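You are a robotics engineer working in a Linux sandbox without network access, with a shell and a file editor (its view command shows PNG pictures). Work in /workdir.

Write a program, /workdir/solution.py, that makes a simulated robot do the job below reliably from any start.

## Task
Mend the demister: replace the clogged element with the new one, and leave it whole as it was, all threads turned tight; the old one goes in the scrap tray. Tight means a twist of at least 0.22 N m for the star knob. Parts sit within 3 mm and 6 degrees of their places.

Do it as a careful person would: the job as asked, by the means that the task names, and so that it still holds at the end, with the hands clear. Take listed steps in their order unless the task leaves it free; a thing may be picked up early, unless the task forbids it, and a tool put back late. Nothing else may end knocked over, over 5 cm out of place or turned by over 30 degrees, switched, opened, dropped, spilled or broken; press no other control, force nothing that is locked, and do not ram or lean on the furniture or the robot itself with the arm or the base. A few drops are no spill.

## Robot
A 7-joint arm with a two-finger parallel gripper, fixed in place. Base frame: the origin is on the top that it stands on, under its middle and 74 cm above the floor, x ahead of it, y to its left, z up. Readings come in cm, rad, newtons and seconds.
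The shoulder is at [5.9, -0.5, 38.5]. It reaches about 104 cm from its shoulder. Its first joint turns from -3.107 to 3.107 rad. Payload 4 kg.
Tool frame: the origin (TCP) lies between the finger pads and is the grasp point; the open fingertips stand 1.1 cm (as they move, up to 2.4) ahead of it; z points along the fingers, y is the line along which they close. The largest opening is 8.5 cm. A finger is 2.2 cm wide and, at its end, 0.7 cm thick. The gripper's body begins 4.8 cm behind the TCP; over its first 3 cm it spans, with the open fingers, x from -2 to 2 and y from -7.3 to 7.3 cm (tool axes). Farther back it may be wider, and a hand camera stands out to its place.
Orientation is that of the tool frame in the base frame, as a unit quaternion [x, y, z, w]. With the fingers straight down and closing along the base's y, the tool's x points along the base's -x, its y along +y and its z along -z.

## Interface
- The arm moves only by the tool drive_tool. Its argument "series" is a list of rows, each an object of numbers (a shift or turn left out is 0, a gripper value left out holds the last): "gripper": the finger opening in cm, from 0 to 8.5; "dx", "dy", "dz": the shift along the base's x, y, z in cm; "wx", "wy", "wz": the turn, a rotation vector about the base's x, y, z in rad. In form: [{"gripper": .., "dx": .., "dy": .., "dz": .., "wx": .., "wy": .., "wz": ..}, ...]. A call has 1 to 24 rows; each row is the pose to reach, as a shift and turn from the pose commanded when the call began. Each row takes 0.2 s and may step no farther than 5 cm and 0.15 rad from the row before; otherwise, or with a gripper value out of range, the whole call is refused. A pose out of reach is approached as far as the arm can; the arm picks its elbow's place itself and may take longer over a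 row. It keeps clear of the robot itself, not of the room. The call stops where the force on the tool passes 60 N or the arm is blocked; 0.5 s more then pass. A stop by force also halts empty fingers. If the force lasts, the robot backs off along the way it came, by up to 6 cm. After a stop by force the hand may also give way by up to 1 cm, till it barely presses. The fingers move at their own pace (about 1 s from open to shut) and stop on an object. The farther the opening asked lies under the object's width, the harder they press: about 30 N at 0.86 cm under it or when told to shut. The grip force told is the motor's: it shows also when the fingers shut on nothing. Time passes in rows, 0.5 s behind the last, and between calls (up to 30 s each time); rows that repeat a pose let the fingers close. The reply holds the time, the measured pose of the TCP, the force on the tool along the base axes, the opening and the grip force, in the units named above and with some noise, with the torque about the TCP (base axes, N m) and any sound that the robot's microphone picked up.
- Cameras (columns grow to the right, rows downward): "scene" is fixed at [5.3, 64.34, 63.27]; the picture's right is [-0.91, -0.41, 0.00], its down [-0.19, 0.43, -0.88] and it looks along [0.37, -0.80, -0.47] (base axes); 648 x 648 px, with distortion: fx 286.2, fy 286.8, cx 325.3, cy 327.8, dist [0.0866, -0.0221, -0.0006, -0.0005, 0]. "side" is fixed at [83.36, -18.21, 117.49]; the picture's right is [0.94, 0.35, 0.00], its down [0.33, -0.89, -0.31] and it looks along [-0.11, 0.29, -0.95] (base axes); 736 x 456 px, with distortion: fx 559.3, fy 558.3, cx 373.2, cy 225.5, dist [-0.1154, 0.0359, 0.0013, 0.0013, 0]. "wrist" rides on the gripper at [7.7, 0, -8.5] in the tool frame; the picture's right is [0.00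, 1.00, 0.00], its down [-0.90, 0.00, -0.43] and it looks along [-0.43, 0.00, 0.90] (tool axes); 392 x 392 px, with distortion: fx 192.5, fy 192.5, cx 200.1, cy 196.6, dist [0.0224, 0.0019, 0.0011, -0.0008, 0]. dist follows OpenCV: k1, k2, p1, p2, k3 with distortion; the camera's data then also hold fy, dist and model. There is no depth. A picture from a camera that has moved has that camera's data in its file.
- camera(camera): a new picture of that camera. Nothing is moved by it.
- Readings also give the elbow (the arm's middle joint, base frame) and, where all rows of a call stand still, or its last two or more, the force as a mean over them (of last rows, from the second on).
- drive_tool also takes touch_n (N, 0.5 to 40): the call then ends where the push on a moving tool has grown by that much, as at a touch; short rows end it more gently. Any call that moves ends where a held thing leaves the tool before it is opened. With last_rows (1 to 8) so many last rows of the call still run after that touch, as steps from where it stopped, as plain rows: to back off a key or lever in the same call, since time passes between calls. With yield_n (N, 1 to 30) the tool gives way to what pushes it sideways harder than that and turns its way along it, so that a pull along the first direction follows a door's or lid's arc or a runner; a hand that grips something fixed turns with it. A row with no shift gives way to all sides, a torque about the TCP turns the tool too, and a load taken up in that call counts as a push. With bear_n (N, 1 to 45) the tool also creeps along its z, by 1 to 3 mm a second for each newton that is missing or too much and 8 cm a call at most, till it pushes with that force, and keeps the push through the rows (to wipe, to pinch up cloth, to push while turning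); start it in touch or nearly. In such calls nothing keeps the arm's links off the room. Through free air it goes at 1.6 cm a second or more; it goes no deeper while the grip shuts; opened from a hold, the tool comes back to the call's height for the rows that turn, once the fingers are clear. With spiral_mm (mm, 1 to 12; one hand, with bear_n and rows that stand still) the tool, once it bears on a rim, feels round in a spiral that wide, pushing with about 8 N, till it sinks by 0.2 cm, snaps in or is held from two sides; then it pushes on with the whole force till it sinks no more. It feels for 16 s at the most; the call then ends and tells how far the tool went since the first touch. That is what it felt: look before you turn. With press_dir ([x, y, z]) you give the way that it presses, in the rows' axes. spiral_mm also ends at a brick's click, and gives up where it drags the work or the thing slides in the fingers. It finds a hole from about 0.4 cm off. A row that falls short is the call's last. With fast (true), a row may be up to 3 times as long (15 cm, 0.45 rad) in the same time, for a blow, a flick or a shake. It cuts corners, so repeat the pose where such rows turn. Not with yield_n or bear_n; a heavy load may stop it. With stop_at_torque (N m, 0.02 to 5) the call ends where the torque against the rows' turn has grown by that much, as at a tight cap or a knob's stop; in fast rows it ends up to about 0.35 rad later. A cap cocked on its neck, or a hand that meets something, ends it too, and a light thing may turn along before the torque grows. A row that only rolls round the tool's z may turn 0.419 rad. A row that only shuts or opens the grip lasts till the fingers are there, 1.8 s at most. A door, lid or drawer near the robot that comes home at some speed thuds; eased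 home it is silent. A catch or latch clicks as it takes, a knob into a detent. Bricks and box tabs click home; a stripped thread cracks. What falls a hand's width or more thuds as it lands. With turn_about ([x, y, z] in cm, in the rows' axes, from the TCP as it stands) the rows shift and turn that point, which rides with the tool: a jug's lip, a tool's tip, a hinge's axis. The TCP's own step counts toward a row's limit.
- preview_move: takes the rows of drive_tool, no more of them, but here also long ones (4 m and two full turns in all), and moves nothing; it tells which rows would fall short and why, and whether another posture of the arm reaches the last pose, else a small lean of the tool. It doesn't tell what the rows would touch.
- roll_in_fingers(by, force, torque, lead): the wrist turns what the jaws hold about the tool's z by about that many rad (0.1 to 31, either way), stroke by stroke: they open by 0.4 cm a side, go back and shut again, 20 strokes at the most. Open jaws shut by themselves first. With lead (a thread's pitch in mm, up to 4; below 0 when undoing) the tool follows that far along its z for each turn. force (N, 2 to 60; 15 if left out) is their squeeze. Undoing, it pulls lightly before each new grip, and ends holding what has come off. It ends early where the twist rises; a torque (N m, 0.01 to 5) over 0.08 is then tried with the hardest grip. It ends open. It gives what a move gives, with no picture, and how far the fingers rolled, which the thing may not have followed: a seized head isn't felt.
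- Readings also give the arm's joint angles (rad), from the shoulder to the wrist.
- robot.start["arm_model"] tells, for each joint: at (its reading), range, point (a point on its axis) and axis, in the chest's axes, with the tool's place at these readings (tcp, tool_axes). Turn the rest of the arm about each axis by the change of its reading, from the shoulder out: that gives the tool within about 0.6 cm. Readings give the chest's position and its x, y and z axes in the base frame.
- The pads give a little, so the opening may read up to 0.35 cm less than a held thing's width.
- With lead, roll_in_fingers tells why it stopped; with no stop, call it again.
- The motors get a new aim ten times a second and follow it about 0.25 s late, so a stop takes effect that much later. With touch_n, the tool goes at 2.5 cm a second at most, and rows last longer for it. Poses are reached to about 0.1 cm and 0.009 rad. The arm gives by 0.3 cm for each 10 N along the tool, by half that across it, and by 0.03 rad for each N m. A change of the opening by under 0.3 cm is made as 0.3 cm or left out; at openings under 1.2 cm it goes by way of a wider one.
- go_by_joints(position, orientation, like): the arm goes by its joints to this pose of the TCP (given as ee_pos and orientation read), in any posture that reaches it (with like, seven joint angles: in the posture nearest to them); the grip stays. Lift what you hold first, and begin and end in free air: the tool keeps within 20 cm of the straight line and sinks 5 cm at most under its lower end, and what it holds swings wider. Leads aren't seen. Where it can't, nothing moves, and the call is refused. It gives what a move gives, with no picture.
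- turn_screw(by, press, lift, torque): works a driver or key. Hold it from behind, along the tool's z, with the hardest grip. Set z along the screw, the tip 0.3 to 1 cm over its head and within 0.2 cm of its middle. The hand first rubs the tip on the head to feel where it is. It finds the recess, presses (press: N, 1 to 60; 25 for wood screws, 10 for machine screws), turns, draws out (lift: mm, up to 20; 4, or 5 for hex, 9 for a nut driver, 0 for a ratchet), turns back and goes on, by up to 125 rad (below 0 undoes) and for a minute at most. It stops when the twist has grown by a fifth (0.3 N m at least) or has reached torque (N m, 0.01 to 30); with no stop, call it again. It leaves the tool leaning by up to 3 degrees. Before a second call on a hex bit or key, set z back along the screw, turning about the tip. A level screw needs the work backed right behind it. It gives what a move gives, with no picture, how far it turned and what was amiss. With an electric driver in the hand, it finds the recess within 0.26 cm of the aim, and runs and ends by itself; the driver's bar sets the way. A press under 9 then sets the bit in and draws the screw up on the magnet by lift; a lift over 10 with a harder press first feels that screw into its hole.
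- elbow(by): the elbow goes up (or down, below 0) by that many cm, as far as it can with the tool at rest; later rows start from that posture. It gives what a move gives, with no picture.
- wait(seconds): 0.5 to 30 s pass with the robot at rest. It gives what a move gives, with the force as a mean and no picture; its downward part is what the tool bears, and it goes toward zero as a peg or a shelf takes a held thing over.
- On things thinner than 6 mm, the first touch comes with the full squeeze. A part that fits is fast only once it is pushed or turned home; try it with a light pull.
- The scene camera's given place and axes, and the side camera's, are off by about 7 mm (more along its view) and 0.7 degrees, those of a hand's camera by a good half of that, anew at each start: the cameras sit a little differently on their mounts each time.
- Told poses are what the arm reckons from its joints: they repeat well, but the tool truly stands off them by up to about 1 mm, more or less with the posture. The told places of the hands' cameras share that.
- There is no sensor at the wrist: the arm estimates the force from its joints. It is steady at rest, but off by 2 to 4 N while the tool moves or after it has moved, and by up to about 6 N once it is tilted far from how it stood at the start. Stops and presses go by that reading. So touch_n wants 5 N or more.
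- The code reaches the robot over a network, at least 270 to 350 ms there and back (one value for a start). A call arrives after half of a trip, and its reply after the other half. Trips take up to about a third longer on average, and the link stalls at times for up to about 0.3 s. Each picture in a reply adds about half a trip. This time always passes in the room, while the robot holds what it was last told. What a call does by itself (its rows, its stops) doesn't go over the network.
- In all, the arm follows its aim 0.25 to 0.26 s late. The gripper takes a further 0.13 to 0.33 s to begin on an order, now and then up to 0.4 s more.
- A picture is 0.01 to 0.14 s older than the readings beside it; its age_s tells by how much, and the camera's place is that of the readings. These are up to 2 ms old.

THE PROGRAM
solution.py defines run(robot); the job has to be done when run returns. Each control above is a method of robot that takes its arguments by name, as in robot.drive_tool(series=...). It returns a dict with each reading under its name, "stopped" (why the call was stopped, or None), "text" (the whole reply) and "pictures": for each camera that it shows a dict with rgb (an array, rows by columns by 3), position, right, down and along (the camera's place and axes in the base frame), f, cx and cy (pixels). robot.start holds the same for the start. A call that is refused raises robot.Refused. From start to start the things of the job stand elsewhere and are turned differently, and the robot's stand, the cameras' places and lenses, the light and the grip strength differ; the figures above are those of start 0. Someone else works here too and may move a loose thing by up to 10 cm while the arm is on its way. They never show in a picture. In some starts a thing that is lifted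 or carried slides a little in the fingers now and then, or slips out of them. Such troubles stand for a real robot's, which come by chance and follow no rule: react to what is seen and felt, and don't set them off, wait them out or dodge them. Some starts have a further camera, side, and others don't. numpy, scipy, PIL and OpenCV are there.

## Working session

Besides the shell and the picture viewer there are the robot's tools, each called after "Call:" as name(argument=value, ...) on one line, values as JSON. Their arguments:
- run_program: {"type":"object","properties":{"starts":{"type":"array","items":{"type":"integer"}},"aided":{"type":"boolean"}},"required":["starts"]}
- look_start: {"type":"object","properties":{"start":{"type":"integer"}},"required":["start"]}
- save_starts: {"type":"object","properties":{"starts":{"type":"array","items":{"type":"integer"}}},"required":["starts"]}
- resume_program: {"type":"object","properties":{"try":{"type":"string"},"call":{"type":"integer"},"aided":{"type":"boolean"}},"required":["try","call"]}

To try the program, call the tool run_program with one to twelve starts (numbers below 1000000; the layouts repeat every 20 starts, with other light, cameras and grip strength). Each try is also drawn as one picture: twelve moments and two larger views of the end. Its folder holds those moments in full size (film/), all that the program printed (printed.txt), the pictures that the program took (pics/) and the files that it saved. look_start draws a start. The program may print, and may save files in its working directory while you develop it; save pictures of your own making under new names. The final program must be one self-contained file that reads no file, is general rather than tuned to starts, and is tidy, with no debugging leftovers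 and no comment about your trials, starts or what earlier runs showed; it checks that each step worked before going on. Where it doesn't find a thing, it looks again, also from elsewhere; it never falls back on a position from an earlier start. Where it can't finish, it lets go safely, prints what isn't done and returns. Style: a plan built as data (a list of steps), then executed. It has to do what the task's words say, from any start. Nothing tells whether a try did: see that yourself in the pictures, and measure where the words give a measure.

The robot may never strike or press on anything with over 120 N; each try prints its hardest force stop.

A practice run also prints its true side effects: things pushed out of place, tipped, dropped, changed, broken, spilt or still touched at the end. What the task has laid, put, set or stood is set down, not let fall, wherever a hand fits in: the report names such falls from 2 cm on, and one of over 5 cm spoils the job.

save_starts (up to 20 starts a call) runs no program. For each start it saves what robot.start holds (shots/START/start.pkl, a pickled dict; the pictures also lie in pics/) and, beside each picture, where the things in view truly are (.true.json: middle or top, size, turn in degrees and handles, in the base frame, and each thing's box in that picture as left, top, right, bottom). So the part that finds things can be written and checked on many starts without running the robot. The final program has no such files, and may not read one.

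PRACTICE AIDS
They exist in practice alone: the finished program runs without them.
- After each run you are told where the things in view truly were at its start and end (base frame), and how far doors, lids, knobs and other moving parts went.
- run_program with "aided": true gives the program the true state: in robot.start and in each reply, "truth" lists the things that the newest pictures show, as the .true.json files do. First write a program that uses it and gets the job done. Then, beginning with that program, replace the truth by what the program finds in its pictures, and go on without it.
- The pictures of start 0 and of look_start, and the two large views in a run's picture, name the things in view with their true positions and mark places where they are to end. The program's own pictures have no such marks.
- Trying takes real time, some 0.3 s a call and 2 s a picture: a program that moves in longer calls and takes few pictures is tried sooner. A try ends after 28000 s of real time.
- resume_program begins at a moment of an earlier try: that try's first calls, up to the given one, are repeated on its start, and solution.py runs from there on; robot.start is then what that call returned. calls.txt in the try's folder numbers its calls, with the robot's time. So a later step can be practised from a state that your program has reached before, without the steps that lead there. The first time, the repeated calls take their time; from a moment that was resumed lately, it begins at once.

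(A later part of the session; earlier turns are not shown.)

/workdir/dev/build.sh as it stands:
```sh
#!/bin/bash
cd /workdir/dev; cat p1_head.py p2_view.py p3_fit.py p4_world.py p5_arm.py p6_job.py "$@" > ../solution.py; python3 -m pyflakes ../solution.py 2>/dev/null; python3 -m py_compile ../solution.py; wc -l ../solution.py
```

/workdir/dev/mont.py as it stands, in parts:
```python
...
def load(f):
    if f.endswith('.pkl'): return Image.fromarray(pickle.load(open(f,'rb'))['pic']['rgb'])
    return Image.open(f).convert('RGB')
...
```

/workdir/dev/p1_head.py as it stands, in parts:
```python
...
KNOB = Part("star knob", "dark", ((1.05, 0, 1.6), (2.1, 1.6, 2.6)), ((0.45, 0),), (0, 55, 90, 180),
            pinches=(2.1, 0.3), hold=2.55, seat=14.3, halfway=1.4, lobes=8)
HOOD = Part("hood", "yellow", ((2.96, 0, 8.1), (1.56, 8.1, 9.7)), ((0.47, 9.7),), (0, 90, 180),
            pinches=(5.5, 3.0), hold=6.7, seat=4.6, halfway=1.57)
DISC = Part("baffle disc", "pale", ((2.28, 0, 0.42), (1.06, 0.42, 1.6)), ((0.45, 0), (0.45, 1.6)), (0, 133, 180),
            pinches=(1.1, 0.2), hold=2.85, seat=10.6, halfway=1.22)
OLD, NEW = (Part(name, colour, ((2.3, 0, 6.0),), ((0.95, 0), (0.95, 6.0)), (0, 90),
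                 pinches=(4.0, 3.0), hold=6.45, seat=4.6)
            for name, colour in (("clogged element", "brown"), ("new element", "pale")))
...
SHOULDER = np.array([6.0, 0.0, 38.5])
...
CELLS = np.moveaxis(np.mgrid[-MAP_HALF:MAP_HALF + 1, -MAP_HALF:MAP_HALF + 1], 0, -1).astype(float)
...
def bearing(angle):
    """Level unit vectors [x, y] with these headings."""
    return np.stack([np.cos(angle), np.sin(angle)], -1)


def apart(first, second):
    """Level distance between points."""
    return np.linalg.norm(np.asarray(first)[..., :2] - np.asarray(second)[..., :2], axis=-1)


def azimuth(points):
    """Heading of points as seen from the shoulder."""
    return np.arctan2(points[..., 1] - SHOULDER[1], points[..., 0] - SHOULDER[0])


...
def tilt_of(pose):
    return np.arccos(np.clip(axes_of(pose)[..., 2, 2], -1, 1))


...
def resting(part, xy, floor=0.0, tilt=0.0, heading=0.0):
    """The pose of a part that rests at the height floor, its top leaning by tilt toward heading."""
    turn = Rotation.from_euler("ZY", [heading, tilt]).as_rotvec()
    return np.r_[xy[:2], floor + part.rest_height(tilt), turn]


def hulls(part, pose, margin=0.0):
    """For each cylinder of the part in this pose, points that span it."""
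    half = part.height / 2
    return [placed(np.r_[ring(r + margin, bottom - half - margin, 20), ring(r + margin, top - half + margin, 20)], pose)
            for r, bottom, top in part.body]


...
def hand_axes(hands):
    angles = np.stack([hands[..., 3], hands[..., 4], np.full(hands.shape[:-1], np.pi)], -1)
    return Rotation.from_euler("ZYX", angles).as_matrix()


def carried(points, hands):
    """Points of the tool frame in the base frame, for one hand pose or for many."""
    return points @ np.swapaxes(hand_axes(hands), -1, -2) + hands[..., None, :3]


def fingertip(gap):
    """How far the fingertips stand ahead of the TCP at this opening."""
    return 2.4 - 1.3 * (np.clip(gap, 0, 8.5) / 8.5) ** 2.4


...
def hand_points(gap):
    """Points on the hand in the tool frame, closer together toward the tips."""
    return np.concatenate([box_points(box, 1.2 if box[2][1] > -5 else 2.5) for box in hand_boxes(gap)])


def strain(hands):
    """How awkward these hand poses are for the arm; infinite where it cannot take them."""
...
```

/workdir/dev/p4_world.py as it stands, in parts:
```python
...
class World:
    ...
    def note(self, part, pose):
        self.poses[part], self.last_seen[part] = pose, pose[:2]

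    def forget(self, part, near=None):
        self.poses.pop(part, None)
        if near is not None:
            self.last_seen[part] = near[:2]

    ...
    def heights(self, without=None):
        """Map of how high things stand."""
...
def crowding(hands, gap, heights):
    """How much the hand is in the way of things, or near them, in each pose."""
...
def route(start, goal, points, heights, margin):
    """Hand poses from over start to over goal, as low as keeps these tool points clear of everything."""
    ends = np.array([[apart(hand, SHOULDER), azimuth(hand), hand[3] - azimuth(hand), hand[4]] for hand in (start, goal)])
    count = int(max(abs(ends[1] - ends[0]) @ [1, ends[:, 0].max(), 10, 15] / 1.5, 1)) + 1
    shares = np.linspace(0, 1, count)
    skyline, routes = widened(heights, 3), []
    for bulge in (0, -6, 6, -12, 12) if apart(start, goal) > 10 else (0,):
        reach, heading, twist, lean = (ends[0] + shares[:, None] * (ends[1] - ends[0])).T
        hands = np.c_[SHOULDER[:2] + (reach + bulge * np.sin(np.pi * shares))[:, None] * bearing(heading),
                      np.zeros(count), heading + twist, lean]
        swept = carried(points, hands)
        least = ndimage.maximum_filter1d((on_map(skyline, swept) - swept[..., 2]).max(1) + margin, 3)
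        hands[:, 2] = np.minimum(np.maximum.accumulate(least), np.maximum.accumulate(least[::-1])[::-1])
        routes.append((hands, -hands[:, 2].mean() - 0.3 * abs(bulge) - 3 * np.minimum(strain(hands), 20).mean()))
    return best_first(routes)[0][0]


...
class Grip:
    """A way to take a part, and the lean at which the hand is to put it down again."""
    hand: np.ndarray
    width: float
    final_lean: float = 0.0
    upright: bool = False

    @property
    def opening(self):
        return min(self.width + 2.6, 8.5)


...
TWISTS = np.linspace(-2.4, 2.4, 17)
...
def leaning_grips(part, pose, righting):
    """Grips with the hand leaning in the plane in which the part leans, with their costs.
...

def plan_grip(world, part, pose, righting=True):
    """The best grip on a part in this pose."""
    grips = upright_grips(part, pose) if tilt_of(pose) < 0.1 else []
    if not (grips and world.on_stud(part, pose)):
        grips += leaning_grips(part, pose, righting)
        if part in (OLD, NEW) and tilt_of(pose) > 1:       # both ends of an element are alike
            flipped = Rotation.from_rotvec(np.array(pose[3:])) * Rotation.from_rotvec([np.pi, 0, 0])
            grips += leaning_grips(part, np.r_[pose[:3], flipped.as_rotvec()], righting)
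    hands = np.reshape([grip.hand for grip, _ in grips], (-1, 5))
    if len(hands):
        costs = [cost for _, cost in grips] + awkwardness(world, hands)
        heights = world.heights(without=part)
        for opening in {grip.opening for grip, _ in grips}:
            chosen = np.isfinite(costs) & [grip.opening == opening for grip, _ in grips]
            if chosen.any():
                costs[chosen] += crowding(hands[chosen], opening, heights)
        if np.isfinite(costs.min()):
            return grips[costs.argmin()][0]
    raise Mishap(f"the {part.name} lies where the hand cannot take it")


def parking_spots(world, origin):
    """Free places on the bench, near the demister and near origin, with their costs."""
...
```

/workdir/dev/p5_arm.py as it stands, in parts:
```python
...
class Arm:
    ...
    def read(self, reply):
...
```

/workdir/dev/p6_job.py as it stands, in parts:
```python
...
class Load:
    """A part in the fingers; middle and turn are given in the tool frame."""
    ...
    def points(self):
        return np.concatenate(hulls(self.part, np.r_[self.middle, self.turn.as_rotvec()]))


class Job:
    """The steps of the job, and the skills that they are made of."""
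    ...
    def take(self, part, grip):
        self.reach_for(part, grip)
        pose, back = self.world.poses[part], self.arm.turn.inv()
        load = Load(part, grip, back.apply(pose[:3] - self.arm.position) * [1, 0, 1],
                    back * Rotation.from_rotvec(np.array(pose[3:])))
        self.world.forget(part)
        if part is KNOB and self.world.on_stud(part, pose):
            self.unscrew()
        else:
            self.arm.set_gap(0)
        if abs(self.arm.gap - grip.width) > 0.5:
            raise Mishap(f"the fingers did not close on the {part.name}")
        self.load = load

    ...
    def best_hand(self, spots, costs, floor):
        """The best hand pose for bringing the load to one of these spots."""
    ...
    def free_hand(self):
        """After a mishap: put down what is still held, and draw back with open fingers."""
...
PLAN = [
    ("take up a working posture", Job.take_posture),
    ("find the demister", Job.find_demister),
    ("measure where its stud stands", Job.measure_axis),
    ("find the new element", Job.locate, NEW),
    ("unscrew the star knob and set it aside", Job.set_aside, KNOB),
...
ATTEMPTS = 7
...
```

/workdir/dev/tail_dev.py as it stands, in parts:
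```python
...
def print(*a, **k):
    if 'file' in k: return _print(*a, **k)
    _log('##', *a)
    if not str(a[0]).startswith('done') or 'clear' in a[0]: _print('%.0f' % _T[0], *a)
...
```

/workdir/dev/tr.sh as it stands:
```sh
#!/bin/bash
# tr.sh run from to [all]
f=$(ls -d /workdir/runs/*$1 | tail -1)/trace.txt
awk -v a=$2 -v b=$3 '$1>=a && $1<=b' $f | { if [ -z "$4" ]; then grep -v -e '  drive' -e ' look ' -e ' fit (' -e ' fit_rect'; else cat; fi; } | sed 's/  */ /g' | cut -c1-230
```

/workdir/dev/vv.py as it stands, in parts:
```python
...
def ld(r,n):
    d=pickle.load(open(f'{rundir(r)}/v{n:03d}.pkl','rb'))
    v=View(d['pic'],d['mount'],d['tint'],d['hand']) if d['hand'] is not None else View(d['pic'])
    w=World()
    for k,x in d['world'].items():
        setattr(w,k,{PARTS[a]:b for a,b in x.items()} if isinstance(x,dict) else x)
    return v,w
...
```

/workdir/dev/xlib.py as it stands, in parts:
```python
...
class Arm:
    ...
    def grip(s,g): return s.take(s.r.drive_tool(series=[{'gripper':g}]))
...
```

```bash
cd /workdir/dev; cat > g1.py <<'E'
exec(open('vv.py').read().split("if __name__")[0])
import collections, time
rng=np.random.default_rng(int(sys.argv[1]))
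class FakeArm: pass
res=collections.defaultdict(collections.Counter)
t0=time.time()
for it in range(int(sys.argv[2])):
    r=rng.choice(['013_start40','013_start44','013_start51','012_start39','013_start58'])
    v,w=ld(r,14)
    for part in (KNOB,HOOD,DISC,NEW):
      for tilt in part.rests:
        for p in (KNOB,HOOD,DISC): w.forget(p)
        keep=dict(w.poses); w.forget(part)
        room=ndimage.distance_transform_edt(w.heights()==0)
        ok=CELLS[(room>part.radius+1+(part.height/2 if tilt==90 else 0))&(apart(CELLS,w.axis)<28)&(apart(CELLS,[0,0])>24)]
        xy=ok[rng.integers(len(ok))]
        pose=resting(part,xy,0,np.radians(tilt),rng.uniform(-np.pi,np.pi)); w.note(part,pose)
        key=(part.name,tilt)
        try:
            g=plan_grip(w,part,pose)
        except Mishap: res[key]['none']+=1; print('none',key,xy,apart(xy,SHOULDER).round()); w.poses=keep; continue
        cr=crowding(g.hand[None],g.opening,w.heights(without=part))[0]
        back=Rotation.from_matrix(hand_axes(g.hand)).inv()
        job=Job.__new__(Job); job.world=w; job.arm=FakeArm(); job.arm.hand=g.hand
        job.load=Load(part,g,back.apply(pose[:3]-g.hand[:3])*[1,0,1],back*Rotation.from_rotvec(np.array(pose[3:])))
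        w.forget(part)
        try: h=job.best_hand(*parking_spots(w,g.hand),0.0)
        except Mishap: res[key]['noput']+=1; w.poses=keep; continue
        hs=route(g.hand,h,np.r_[hand_points(round(g.width,1)),job.load.points()],w.heights(),3.0)
        ft=np.degrees(tilt_of(job.load.pose(h)))
        kind='upright' if g.upright else 'to%d'%(round(ft/10)*10)
        if np.isinf(strain(hs)).any(): kind+='/badroute'
        if cr>8: kind+='/crowded'
        res[key][kind]+=1
        if 'bad' in kind or 'crowd' in kind or (tilt and abs(ft-tilt)<5): print(key,kind,xy,'r',apart(xy,SHOULDER).round(),g.hand,'w',g.width,'fl %.2f'%g.final_lean,'cr %.1f'%cr,h)
        w.poses=keep
for k,c in res.items(): print(k,dict(c))
print(time.time()-t0)
E
OMP_NUM_THREADS=1 python3 g1.py 0 30
```

```text
('hood', 180) to90/badroute [60. 43.] r 69.0 [60.23 43.09  6.46  0.37 -0.78] w 5.92 fl 0.79 cr 0.0 [53.05 42.29  2.72  2.21  0.79]
none ('baffle disc', 0) [66. 44.] 74.0
('baffle disc', 133) to130 [35. 13.] r 32.0 [35.43 13.09  2.43  0.21  0.  ] w 4.56 fl 0.00 cr 1.6 [44.16 11.59  2.43 -1.19  0.  ]
('star knob', 180) to180 [ 28. -86.] r 89.0 [ 27.75 -85.03   3.74  -1.32  -0.61] w 2.1 fl -0.61 cr 0.0 [ 34.09 -52.43   3.74   0.44  -0.61]
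('baffle disc', 133) to130/badroute/crowded [ 29. -72.] r 76.0 [ 29.54 -71.39   2.86  -2.29  -0.35] w 4.56 fl -0.35 cr 14.6 [ 35.68 -51.55   2.86  -2.56  -0.35]
none ('new element', 90) [ 13. -77.] 77.0
('new element', 90) to180/crowded [30. 16.] r 29.0 [30.15 16.21  2.85  0.94  0.43] w 4.6 fl -1.14 cr 17.7 [39.55 42.31  3.25 -0.61 -1.14]
('star knob', 90) to90/badroute/crowded [75. 36.] r 78.0 [74.75 36.17  3.21 -0.6  -0.78] w 4.2 fl -0.78 cr 94.9 [49.79 39.21  3.21 -0.77 -0.78]
('new element', 90) to0/badroute [83. 30.] r 83.0 [82.71 30.08  2.82  2.86  0.52] w 4.6 fl -1.05 cr 1.6 [67.53  7.78  3.3   0.43 -1.05]
('star knob', 55) to0/badroute/crowded [81. 26.] r 79.0 [80.17 26.03  2.7  -0.03 -0.26] w 4.2 fl 0.70 cr 24.5 [57.62 35.18  2.61  2.69  0.7 ]
('hood', 90) to90 [ 20. -76.] r 77.0 [ 19.03 -74.56   2.64  -0.98  -0.35] w 5.92 fl -0.35 cr 0.1 [  1.28 -62.8    2.64  -0.12  -0.35]
('baffle disc', 133) to70/crowded [ 41. -54.] r 64.0 [ 40.97 -53.47   2.92  -1.52  -0.09] w 4.56 fl -1.19 cr 18.2 [ 36.09 -48.41   2.62  -1.63  -1.19]
none ('new element', 90) [82.  7.] 76.0
('star knob', 55) to0/badroute [ 4. 25.] r 25.0 [ 4.3  24.66  3.21 -0.85 -0.17] w 4.2 fl -1.13 cr 2.0 [ 7.92 39.51  2.59  3.65 -1.13]
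('star knob', 90) to90 [-3. 40.] r 41.0 [-2.12 40.47  2.95  0.49  0.  ] w 2.1 fl 0.00 cr 0.0 [ 0.98 40.22  2.95  0.22  0.  ]
none ('baffle disc', 0) [16. 19.] 21.0
('star knob', 55) to50 [79. 32.] r 80.0 [79.33 32.02  2.64  0.07 -0.52] w 4.2 fl -0.52 cr 0.6 [68.06  7.68  2.64 -1.37 -0.52]
none ('baffle disc', 133) [84. 38.] 87.0
('star knob', 90) to90 [79.  4.] r 73.0 [79.55  4.3   2.74  0.49 -0.26] w 4.2 fl -0.26 cr 0.0 [67.97  7.63  2.74  1.61 -0.26]
('baffle disc', 133) to130 [36. 11.] r 32.0 [36.43 10.94  2.43 -0.14  0.  ] w 4.56 fl 0.00 cr 0.2 [44.15 10.59  2.43 -1.22  0.  ]
('baffle disc', 133) to130/crowded [49. 35.] r 55.0 [47.43 35.28  2.79 -0.17 -0.87] w 4.56 fl -0.87 cr 34.8 [46.77 45.01  2.79 -0.69 -0.87]
none ('star knob', 90) [ 35. -77.] 82.0
('baffle disc', 133) to70/crowded [ 32. -63.] r 68.0 [ 31.61 -63.21   2.43   0.49   0.  ] w 4.56 fl -1.10 cr 15.1 [ 34.01 -51.51   2.49  -0.46  -1.1 ]
('star knob', 55) to50 [84. 21.] r 81.0 [84.12 20.99  3.53 -0.12 -0.35] w 4.2 fl -0.35 cr 1.5 [68.02  7.88  3.53 -1.37 -0.35]
('star knob', 90) to90 [73. 12.] r 68.0 [73.55 12.41  2.75  0.65 -0.17] w 4.2 fl -0.17 cr 0.0 [67.96  8.68  2.75  1.63 -0.17]
('star knob', 90) to0/crowded [50.  1.] r 44.0 [49.83 -0.07  2.7  -1.73  0.43] w 4.2 fl -1.14 cr 15.7 [51.58  5.43  2.38 -0.79 -1.14]
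('hood', 90) to90 [68.  5.] r 62.0 [68.54  4.64  2.61 -0.58  0.  ] w 5.92 fl 0.00 cr 0.0 [68.11  5.36  2.61 -1.4   0.  ]
('baffle disc', 0) upright/badroute [54. 51.] r 70.0 [54.   51.    2.85  2.62  0.  ] w 2.12 fl 0.00 cr 2.1 [49.   40.    2.85  1.35  0.  ]
('star knob', 55) to50 [86. 15.] r 81.0 [86.33 15.01  2.64  0.02 -0.52] w 4.2 fl -0.52 cr 0.0 [68.06  6.68  2.64 -1.39 -0.52]
('hood', 90) to90 [75. 13.] r 70.0 [74.5  14.78  2.61 -1.29  0.  ] w 5.92 fl 0.00 cr 0.0 [67.63  9.81  2.61 -1.37  0.  ]
none ('baffle disc', 133) [72. 40.] 77.0
('baffle disc', 180) to70/crowded [72. 23.] r 70.0 [72.11 21.94  2.47 -1.46  0.78] w 4.56 fl -1.14 cr 9.7 [66.24  7.2   2.84  0.43 -1.14]
none ('hood', 90) [ 11. -83.] 83.0
none ('baffle disc', 0) [ 29. -86.] 89.0
('baffle disc', 133) to70/crowded [ 45. -54.] r 67.0 [ 44.65 -53.59   2.92  -0.86  -0.09] w 4.56 fl -1.19 cr 18.8 [ 36.09 -48.41   2.62  -1.63  -1.19]
('baffle disc', 133) to130 [ 24. -76.] r 78.0 [ 24.02 -75.09   2.82  -1.59  -0.43] w 4.56 fl -0.43 cr 0.0 [  3.91 -62.98   2.82  -3.12  -0.43]
('new element', 90) to180/crowded [ 30. -71.] r 75.0 [ 30.22 -70.68   2.76  -2.19  -0.7 ] w 4.6 fl 0.87 cr 20.1 [ 35.34 -51.69   3.39   0.74   0.87]
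('hood', 90) to90 [52. 48.] r 66.0 [52.81 46.34  2.61  2.02  0.  ] w 5.92 fl 0.00 cr 0.0 [54.11 39.52  2.61  2.22  0.  ]
none ('baffle disc', 0) [13. 22.] 23.0
('hood', 90) to90 [ -1. -64.] r 64.0 [  0.58 -63.04   2.61  -2.6    0.  ] w 5.92 fl 0.00 cr 0.0 [  3.85 -61.99   2.61  -3.14   0.  ]
('star knob', 55) to0/badroute/crowded [83. 32.] r 83.0 [81.81 32.32  3.07 -0.26 -0.52] w 4.2 fl 0.44 cr 14.3 [68.1   7.52  3.15 -1.37  0.44]
none ('star knob', 55) [ 28. -84.] 87.0
('star knob', 90) to90 [  7. -74.] r 74.0 [  7.43 -74.26   3.22  -0.54  -0.26] w 4.2 fl -0.26 cr 1.4 [  3.5  -63.06   3.22  -0.12  -0.26]
none ('baffle disc', 0) [ 18. -71.] 72.0
('star knob', 90) to0/crowded [57.  0.] r 51.0 [57.06 -1.08  2.7  -1.52  0.43] w 4.2 fl -1.14 cr 19.2 [57.46  7.27  2.38 -0.47 -1.14]
('star knob', 90) to90 [51. 50.] r 67.0 [51.33 50.66  2.76  1.1  -0.09] w 4.2 fl -0.09 cr 0.0 [52.55 41.59  2.76  2.22 -0.09]
('star knob', 90) to90 [ -2. -68.] r 68.0 [ -1.   -67.92   2.95  -3.07   0.  ] w 2.1 fl 0.00 cr 1.7 [  3.   -62.99   2.95  -3.13   0.  ]
none ('star knob', 55) [ 37. -72.] 78.0
('star knob', 90) to90 [  7. -72.] r 72.0 [  6.61 -72.49   2.74  -2.24  -0.26] w 4.2 fl -0.26 cr 0.3 [  2.37 -63.01   2.74  -3.12  -0.26]
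none ('baffle disc', 0) [ 26. -80.] 82.0
('baffle disc', 133) to130/badroute/crowded [86. 27.] r 84.0 [84.98 27.35  2.73 -0.33 -0.61] w 4.56 fl -0.61 cr 50.1 [57.34 35.85  2.73 -0.91 -0.61]
('star knob', 0) {'upright': 24, 'to0': 6}
('star knob', 55) {'to0': 22, 'to0/badroute/crowded': 2, 'to0/badroute': 1, 'to50': 3, 'none': 2}
('star knob', 90) {'to0': 19, 'to90/badroute/crowded': 1, 'to90': 7, 'none': 1, 'to0/crowded': 2}
('star knob', 180) {'to80': 29, 'to180': 1}
('hood', 0) {'to0': 5, 'upright': 25}
('hood', 90) {'to0': 24, 'to90': 5, 'none': 1}
('hood', 180) {'to90/badroute': 1, 'to90': 29}
('baffle disc', 0) {'none': 6, 'upright': 23, 'upright/badroute': 1}
('baffle disc', 133) {'to130': 3, 'to130/badroute/crowded': 2, 'to70': 19, 'to70/crowded': 3, 'none': 2, 'to130/crowded': 1}
('baffle disc', 180) {'to70': 29, 'to70/crowded': 1}
('new element', 0) {'upright': 23, 'to0': 7}
('new element', 90) {'to180': 14, 'none': 2, 'to180/crowded': 2, 'to0/badroute': 1, 'to0': 11}
132.54305624961853
```

```bash
cd /workdir/dev; python3 - <<'E'
def sub(f,a,b,n=1):
    s=open(f).read(); assert s.count(a)>=1,(f,a); open(f,'w').write(s.replace(a,b,n))
sub('p4_world.py','''    for bulge in (0, -6, 6, -12, 12) if apart(start, goal) > 10 else (0,):
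        reach, heading, twist, lean = (ends[0] + shares[:, None] * (ends[1] - ends[0])).T
''','''    bulges = (0, -6, 6, -12, 12) if apart(start, goal) > 10 else (0,)
    timings = [shares] + [shares ** 3, 1 - (1 - shares) ** 3] * bool(abs(ends[:, 3]).max() > 0.1)
    for bulge, turned in product(bulges, timings):
        reach, heading, twist, lean = (ends[0] + np.c_[shares, shares, turned, turned] * (ends[1] - ends[0])).T
''')
sub('p4_world.py','''    upright: bool = False

''','''    upright: bool = False
    haphazard: bool = False        # the part may turn as the fingers close

''')
sub('p4_world.py','''def plan_grip(''','''def fetching_grips(part, pose):
    """Grips low across a part, whichever way it lies, only to bring it to a better place."""
    solid, grips = np.concatenate(hulls(part, pose)), []
    for twist, lean in product(TWISTS[5:-5], np.linspace(-1.0, 0.8, 10)):
        hand = np.r_[0, 0, 0, azimuth(pose) + twist, lean]
        width = round(np.ptp(solid[:, :2] @ bearing(hand[3] + np.pi / 2)), 1)
        if width < 7.3 and np.ptp(solid[:, 2]) < 5:
            pad = carried(np.array([[0, 0, fingertip(width) - 0.8]]), hand)[0]
            lowest = carried(hand_points(width), hand)[:, 2].min()
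            hand[:3] = np.r_[pose[:2] - pad[:2], max(solid[:, 2].min(), 0) + 0.2 - lowest]
            grips.append((Grip(hand, width, lean, haphazard=True), 45 + 3 * lean ** 2 + width))
    return grips


def plan_grip(''')
sub('p4_world.py','grips += leaning_grips(part, pose, righting)\n','grips += leaning_grips(part, pose, righting) + fetching_grips(part, pose)\n')
sub('p6_job.py','''        if abs(self.arm.gap - grip.width) > 0.5:
''','''        if grip.haphazard:
            grip.width = max(self.arm.gap, 1.5)
        if abs(self.arm.gap - grip.width) > 0.5:
''')
E
cat > tail_res.py <<'E'

# ===== resume harness =====
def run(robot):
    import pickle, glob
    d = pickle.load(open(sorted(glob.glob('/workdir/runs/*%s' % RES[0]))[-1] + '/v%03d.pkl' % RES[1], 'rb'))
    P = {p.name: p for p in (KNOB, HOOD, DISC, OLD, NEW)}
    job = Job(robot); job.mount, job.tint = d['mount'], d['tint']
    for k, x in d['world'].items(): setattr(job.world, k, {P[a]: b for a, b in x.items()} if isinstance(x, dict) else x)
    job.scrapped = RES[2] > 7
    job.free_hand()
    for index, (title, action, *parts) in list(enumerate(PLAN))[RES[2]:RES[3]]:
        for _ in range(ATTEMPTS):
            try:
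                action(job, *parts); print(f"ok: {title}"); break
            except Mishap as mishap:
                print(f"{title}: {mishap}"); job.free_hand()
        else:
            print("NOT DONE"); return
E
cat > res.sh <<'E'
#!/bin/bash
# res.sh run view# firststep laststep+1 [extra tails]
echo "RES = ('$1', $2, $3, $4)" > /tmp/res_cfg.py; shift 4; /workdir/dev/build.sh tail_dev.py /tmp/res_cfg.py tail_res.py "$@"
E
chmod +x res.sh; OMP_NUM_THREADS=1 python3 g1.py 0 30 | grep -v -e '^(.*) to[0-9]* \[' ; ./tr.sh 013_start58 295 305 all | grep look; grep -e ' 30[0-9]\.' ../runs/013_start58/calls.txt; ./res.sh 013_start58 19 4 5
```

```text
('new element', 90) to180/crowded [30. 16.] r 29.0 [30.15 16.21  2.85  0.94  0.43] w 4.6 fl -1.14 cr 17.7 [39.55 42.31  3.25 -0.61 -1.14]
('new element', 90) to0/badroute [83. 30.] r 83.0 [82.71 30.08  2.82  2.86  0.52] w 4.6 fl -1.05 cr 1.6 [67.53  7.78  3.3   0.43 -1.05]
('star knob', 55) to0/badroute/crowded [81. 26.] r 79.0 [80.17 26.03  2.7  -0.03 -0.26] w 4.2 fl 0.70 cr 24.5 [57.62 35.18  2.61  2.69  0.7 ]
('baffle disc', 133) to70/crowded [ 41. -54.] r 64.0 [ 40.97 -53.47   2.92  -1.52  -0.09] w 4.56 fl -1.19 cr 18.2 [ 36.09 -48.41   2.62  -1.63  -1.19]
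('star knob', 55) to0/badroute [ 4. 25.] r 25.0 [ 4.3  24.66  3.21 -0.85 -0.17] w 4.2 fl -1.13 cr 2.0 [ 7.92 39.51  2.59  3.65 -1.13]
('baffle disc', 133) to70/crowded [ 32. -63.] r 68.0 [ 31.61 -63.21   2.43   0.49   0.  ] w 4.56 fl -1.10 cr 15.1 [ 34.01 -51.51   2.49  -0.46  -1.1 ]
('star knob', 90) to0/crowded [50.  1.] r 44.0 [49.83 -0.07  2.7  -1.73  0.43] w 4.2 fl -1.14 cr 15.7 [51.58  5.43  2.38 -0.79 -1.14]
('baffle disc', 0) upright/badroute [54. 51.] r 70.0 [54.   51.    2.85  2.62  0.  ] w 2.12 fl 0.00 cr 2.1 [49.   40.    2.85  1.35  0.  ]
('baffle disc', 180) to70/crowded [72. 23.] r 70.0 [72.11 21.94  2.47 -1.46  0.78] w 4.56 fl -1.14 cr 9.7 [66.24  7.2   2.84  0.43 -1.14]
none ('hood', 90) [ 11. -83.] 83.0
('baffle disc', 133) to70/crowded [ 45. -54.] r 67.0 [ 44.65 -53.59   2.92  -0.86  -0.09] w 4.56 fl -1.19 cr 18.8 [ 36.09 -48.41   2.62  -1.63  -1.19]
('new element', 90) to180/crowded [ 30. -71.] r 75.0 [ 30.22 -70.68   2.76  -2.19  -0.7 ] w 4.6 fl 0.87 cr 20.1 [ 35.34 -51.69   3.39   0.74   0.87]
('star knob', 55) to0/badroute/crowded [83. 32.] r 83.0 [81.81 32.32  3.07 -0.26 -0.52] w 4.2 fl 0.44 cr 14.3 [68.1   7.52  3.15 -1.37  0.44]
('star knob', 90) to0/crowded [57.  0.] r 51.0 [57.06 -1.08  2.7  -1.52  0.43] w 4.2 fl -1.14 cr 19.2 [57.46  7.27  2.38 -0.47 -1.14]
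('star knob', 0) {'upright': 24, 'to0': 6}
('star knob', 55) {'to0': 22, 'to0/badroute/crowded': 2, 'to0/badroute': 1, 'to50': 4, 'to60': 1}
('star knob', 90) {'to0': 19, 'to90': 9, 'to0/crowded': 2}
('star knob', 180) {'to80': 29, 'to180': 1}
('hood', 0) {'to0': 5, 'upright': 25}
('hood', 90) {'to0': 24, 'to90': 5, 'none': 1}
('hood', 180) {'to90': 30}
('baffle disc', 0) {'to0': 6, 'upright': 23, 'upright/badroute': 1}
('baffle disc', 133) {'to130': 8, 'to70': 19, 'to70/crowded': 3}
('baffle disc', 180) {'to70': 29, 'to70/crowded': 1}
('new element', 0) {'upright': 23, 'to0': 7}
('new element', 90) {'to180': 14, 'to90': 2, 'to180/crowded': 2, 'to0/badroute': 1, 'to0': 11}
124.9632134437561
 295.0 look 16
 297.4 look 17
 301.2 look 18
 303.8 look 19
47 301.2 s drive_tool
48 301.5 s camera
49 303.8 s drive_tool
50 304.1 s camera
51 306.9 s drive_tool
52 308.3 s drive_tool
53 309.5 s drive_tool
1555 ../solution.py
```

Call:
resume_program(try="013_start58", call=50)

```text
start 58: the program ran to its end; ended at 656 s after 185 calls; force stops 0; side effects: none; picture: runs/019_start58/film.png
truly, at the start (base frame, cm): element middle [78.9, 28.4, 3.0], turned 97.0 degrees; filter hood middle [60.0, 24.0, 9.5], turned 0.0 degrees; star knob middle [60.0, 24.0, 15.7], turned 0.0 degrees; scrap tray top [29.0, 26.0, 0.4], turned 0.0 degrees; scrap tray middle [29.0, 26.0, 2.0], turned 0.0 degrees
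truly, at the end (base frame, cm): element middle [78.9, 28.4, 3.0], turned 97.0 degrees; filter hood middle [60.0, 24.0, 9.5], turned 0.0 degrees; star knob middle [75.2, 32.2, 1.4], turned 10.0 degrees; scrap tray top [29.0, 26.0, 0.4], turned 0.0 degrees; leaflet middle [96.0, 47.2, 13.3], turned 7.0 degrees
420 unscrew the star knob and set it aside: the star knob is nowhere to be seen
535 unscrew the star knob and set it aside: the star knob is nowhere to be seen
629 unscrew the star knob and set it aside: the arm does not reach where it was sent
637 unscrew the star knob and set it aside: the arm does not reach where it was sent
644 unscrew the star knob and set it aside: the arm does not reach where it was sent
652 unscrew the star knob and set it aside: the arm does not reach where it was sent
656 NOT DONE
```

```bash
cd /workdir/dev; ./tr.sh 019_start58 0 350 all | grep -v fit_on | cut -c1-190 | head -30;  ./tr.sh 019_start58 615 640 all | cut -c1-290; python3 vv.py 019_start58 1 2 3 4
```

```text
 305.4 elbow 0 {'by': 30} [69.65 37.29 22.01 0.53 -0.29] q [ 0.45 1. -0.21 0.89 0.23 0.98 -0.11] F [1.0, -0.1, 0.9] Tz 0.05 gap 8.48 G 0.1 ['out of reach, approached as far as the arm can: r
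 306.4 drive 1 [69.65 37.29 22.01 0.53 -0.29] q [ 0.45 1. -0.21 0.89 0.23 0.98 -0.11] F [0.9, -0.1, 0.9] Tz 0.05 gap 8.48 G 0.0 
 307.8 drive 3 [69.65 37.29 22.01 0.53 -0.29] q [ 0.45 1. -0.21 0.89 0.23 0.98 -0.11] F [1.0, -0.1, 0.9] Tz 0.05 gap 8.48 G 0.0 
 308.8 drive 1 [69.65 37.29 22.01 0.53 -0.29] q [ 0.45 1. -0.21 0.89 0.23 0.98 -0.11] F [0.8, -0.1, 0.9] Tz 0.05 gap 8.48 G 0.1 
 310.8 drive 6 [69.99 27.03 22.02 0.4 -0.16] q [ 0.32 0.98 -0.2 0.91 0.18 1.11 -0.09] F [1.3, 1.2, -1.6] Tz 0.01 gap 8.48 G 0.1 
 310.8 look 1
 313.3 drive 6 [74.08 13.02 22.02 0.19 -0.16] q [ 0.13 0.98 -0.15 0.92 0.14 1.1 -0.07] F [1.4, -0.1, 0.2] Tz -0.02 gap 8.48 G 0.0 
 313.3 look 2
 313.3 fits star knob ( ) [71.95 20. ] -> (([75.32 32.18 1.26] t180 0.80) ([75.32 32.18 1.27] t180 0.80) ([75.13 32.19 1.53] t55 0.57)) [1.7s]
 317.4 drive 6 [76.03 25.04 22.02 0.34 -0.29] q [ 0.28 1.02 -0.17 0.86 0.17 0.99 -0.07] F [1.2, 0.7, 0.5] Tz 0.06 gap 8.48 G 0.0 
 317.4 look 3
 320.1 drive 7 [70.07 37.06 21.96 0.53 -0.29] q [ 0.44 1.01 -0.22 0.88 0.22 0.98 -0.1 ] F [2.7, 0.7, -0.2] Tz 0.07 gap 8.48 G 0.1 
 320.1 look 4
 320.1 fits star knob ( ) [75.32 32.18] -> (([80.96 64.11 2.53] t95 0.89) ([79.45 64.4 2.22] t90 0.78) ([75.22 32.21 1.22] t180 0.75)) [1.9s]
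 324.0 drive 4 [68.06 43.06 22.01 0.6 -0.35] q [ 0.52 1.01 -0.23 0.91 0.24 0.89 -0.12] F [1.4, 0.5, 0.3] Tz 0.02 gap 8.48 G 0.1 
 324.0 look 5
 326.6 drive 7 [58.98 54.04 21.95 0.79 -0.35] q [ 0.7 1.01 -0.24 0.9 0.27 0.9 -0.13] F [0.2, 0.7, -0.3] Tz 0.02 gap 8.48 G 0.0 
 326.6 look 6
 326.6 fits star knob ( ) [80.96 64.11] -> (([75.16 32.08 1.3 ] t180 0.93) ([74.81 32.97 1.21] t0 0.72) ([75.32 32.66 1.52] t55 0.71)) [1.9s]
 334.6 drive 24 [59.68 25.83 40.36 -1.57 -0.03] q [ 0.55 0.74 0.24 0.78 -0.14 1.64 -1.94] F [1.5, -0.5, 0.1] Tz 0.06 gap 8.48 G 0.1 
 336.2 drive 4 [59.11 23.54 42.05 -1.78 0. ] q [ 0.53 0.69 0.28 0.83 -0.18 1.64 -2.1 ] F [1.1, -0.4, -0.2] Tz 0.01 gap 8.48 G 0.0 
 336.2 look 7
 340.6 drive 16 [59.11 23.59 42.04 -0.33 0. ] q [ 0.41 0.69 -0.01 0.81 0. 1.64 -0.74] F [1.5, -0.5, -0.5] Tz 0.09 gap 8.48 G 0.0 
 340.6 look 8
 345.1 drive 16 [59.11 23.55 41.99 1.16 0. ] q [ 0.29 0.71 -0.33 0.81 0.22 1.65 0.64] F [0.0, 1.0, 0.8] Tz -0.04 gap 8.48 G 0.1 
 345.1 look 9
 349.6 drive 16 [59.07 23.56 42.02 2.62 -0. ] q [ 0.2 0.75 -0.61 0.8 0.41 1.68 2. ] F [1.2, -0.6, 0.0] Tz 0.08 gap 8.48 G 0.1 
 349.6 look 10
 349.6 fits star knob ( ) -> (([75.24 32.12 1.21] t180 0.78) ([75.33 32.22 1.51] t55 0.62) ([74.82 31.86 1.2 ] t0 0.61)) [3.3s]
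 620.1 drive 12 [69.04 41.97 22.01 0.59 -0.35] q [ 0.6 1. 0.04 0.9 -0.05 0.89 0.03] F [2.0, 0.1, -0.4] Tz 0.11 gap 8.48 G 0.2 
 620.1 look 75
 622.5 drive 6 [76.05 28.96 21.97 0.39 -0.35] q [ 0.41 1. 0.07 0.9 -0.07 0.9 0.04] F [2.4, 0.6, -0.6] Tz 0.01 gap 8.48 G 0.1 
 622.5 look 76
 622.5 fit_on_stud star knob ( ) [60.03 23.97] -> ([60.03 23.97 15.6 ] t0 0.00) [0.1s]
 622.5 fits star knob ( ) [77.05 37.69] -> (([75.23 32.2 1.27] t180 0.79) ([75.07 32.04 1.51] t55 0.59) ([75.5 32.59 1.51] t55 0.54)) [1.9s]
 622.5 locate star knob -> [75.23 32.2 1.27] t180 [17.8s]
 622.5 plan_grip star knob [75.23 32.2 1.27] t180 -> Grip([74.3 32.84 3.62 2.54 0.7 ] tw2.09 w2.1 fl-1.05 False) [0.7s]
 627.3 drive 1 [76.04 28.99 21.99 0.39 -0.35] q [ 0.41 1. 0.07 0.9 -0.07 0.9 0.04] F [2.4, 0.3, -0.7] Tz 0.02 gap 4.67 G 0.0 
 629.4 drive 24 [75.06 31.15 27.22 0.8 -0.17] q [ 0.4 1.29 0.04 0.04 -0.1 1.66 0.39] F [2.2, 0.6, 0.9] Tz 0.06 gap 4.67 G 0.0 ['out of reach, approached as far as the arm can: row 5 (row 5: joint 4 at its end (1 is at the shoulder
 629.4 !! take star knob Grip([74.3 32.84 3.62 2.54 0.7 ] tw2.09 w2.1 fl-1.05 False) -> the arm does not reach where it was sent
 629.4 ## unscrew the star knob and set it aside: the arm does not reach where it was sent
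 630.5 elbow 0 {'by': 30} [75.06 31.12 27.21 0.8 -0.17] q [ 0.4 1.29 0.04 0.04 -0.1 1.66 0.39] F [2.2, 0.4, 0.8] Tz 0.06 gap 4.67 G 0.1 ['out of reach, approached as far as the arm can: row 1']
 632.1 drive 1 [75.06 31.12 27.21 0.8 -0.17] q [ 0.4 1.29 0.04 0.04 -0.1 1.66 0.39] F [2.3, 0.6, 0.9] Tz 0.06 gap 6.99 G 0.0 
 633.5 drive 3 [75.06 31.12 27.21 0.8 -0.17] q [ 0.4 1.29 0.04 0.04 -0.1 1.66 0.39] F [2.3, 0.5, 0.9] Tz 0.06 gap 6.99 G 0.0 
 633.5 locate star knob -> [75.23 32.2 1.27] t180 [0.0s]
 633.5 plan_grip star knob [75.23 32.2 1.27] t180 -> Grip([74.27 32.5 3.71 2.84 0.61] tw2.39 w2.1 fl-1.13 False) [0.6s]
 635.8 drive 1 [75.02 31.08 27.21 0.8 -0.17] q [ 0.39 1.3 0.04 0.02 -0.1 1.67 0.39] F [2.0, 0.4, 0.5] Tz 0.07 gap 4.67 G 0.0 
 637.0 drive 23 [74.97 31.07 27.18 0.82 -0.17] q [ 0.39 1.29 0.04 0.02 -0.1 1.67 0.41] F [1.7, 0.7, 1.1] Tz 0.04 gap 4.67 G 0.1 ['out of reach, approached as far as the arm can: row 1 (row 1: joint 4 at its end (1 is at the should
 637.0 !! take star knob Grip([74.27 32.5 3.71 2.84 0.61] tw2.39 w2.1 fl-1.13 False) -> the arm does not reach where it was sent
 637.0 ## unscrew the star knob and set it aside: the arm does not reach where it was sent
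 638.1 elbow 0 {'by': 30} [74.97 31.07 27.17 0.82 -0.17] q [ 0.39 1.29 0.04 0.02 -0.1 1.67 0.41] F [2.0, 0.8, 1.1] Tz 0.04 gap 4.67 G 0.2 ['out of reach, approached as far as the arm can: row 1']
 639.5 drive 1 [74.97 31.07 27.17 0.82 -0.17] q [ 0.39 1.29 0.04 0.02 -0.1 1.67 0.41] F [1.7, 0.6, 1.1] Tz 0.04 gap 6.99 G 0.0 
```

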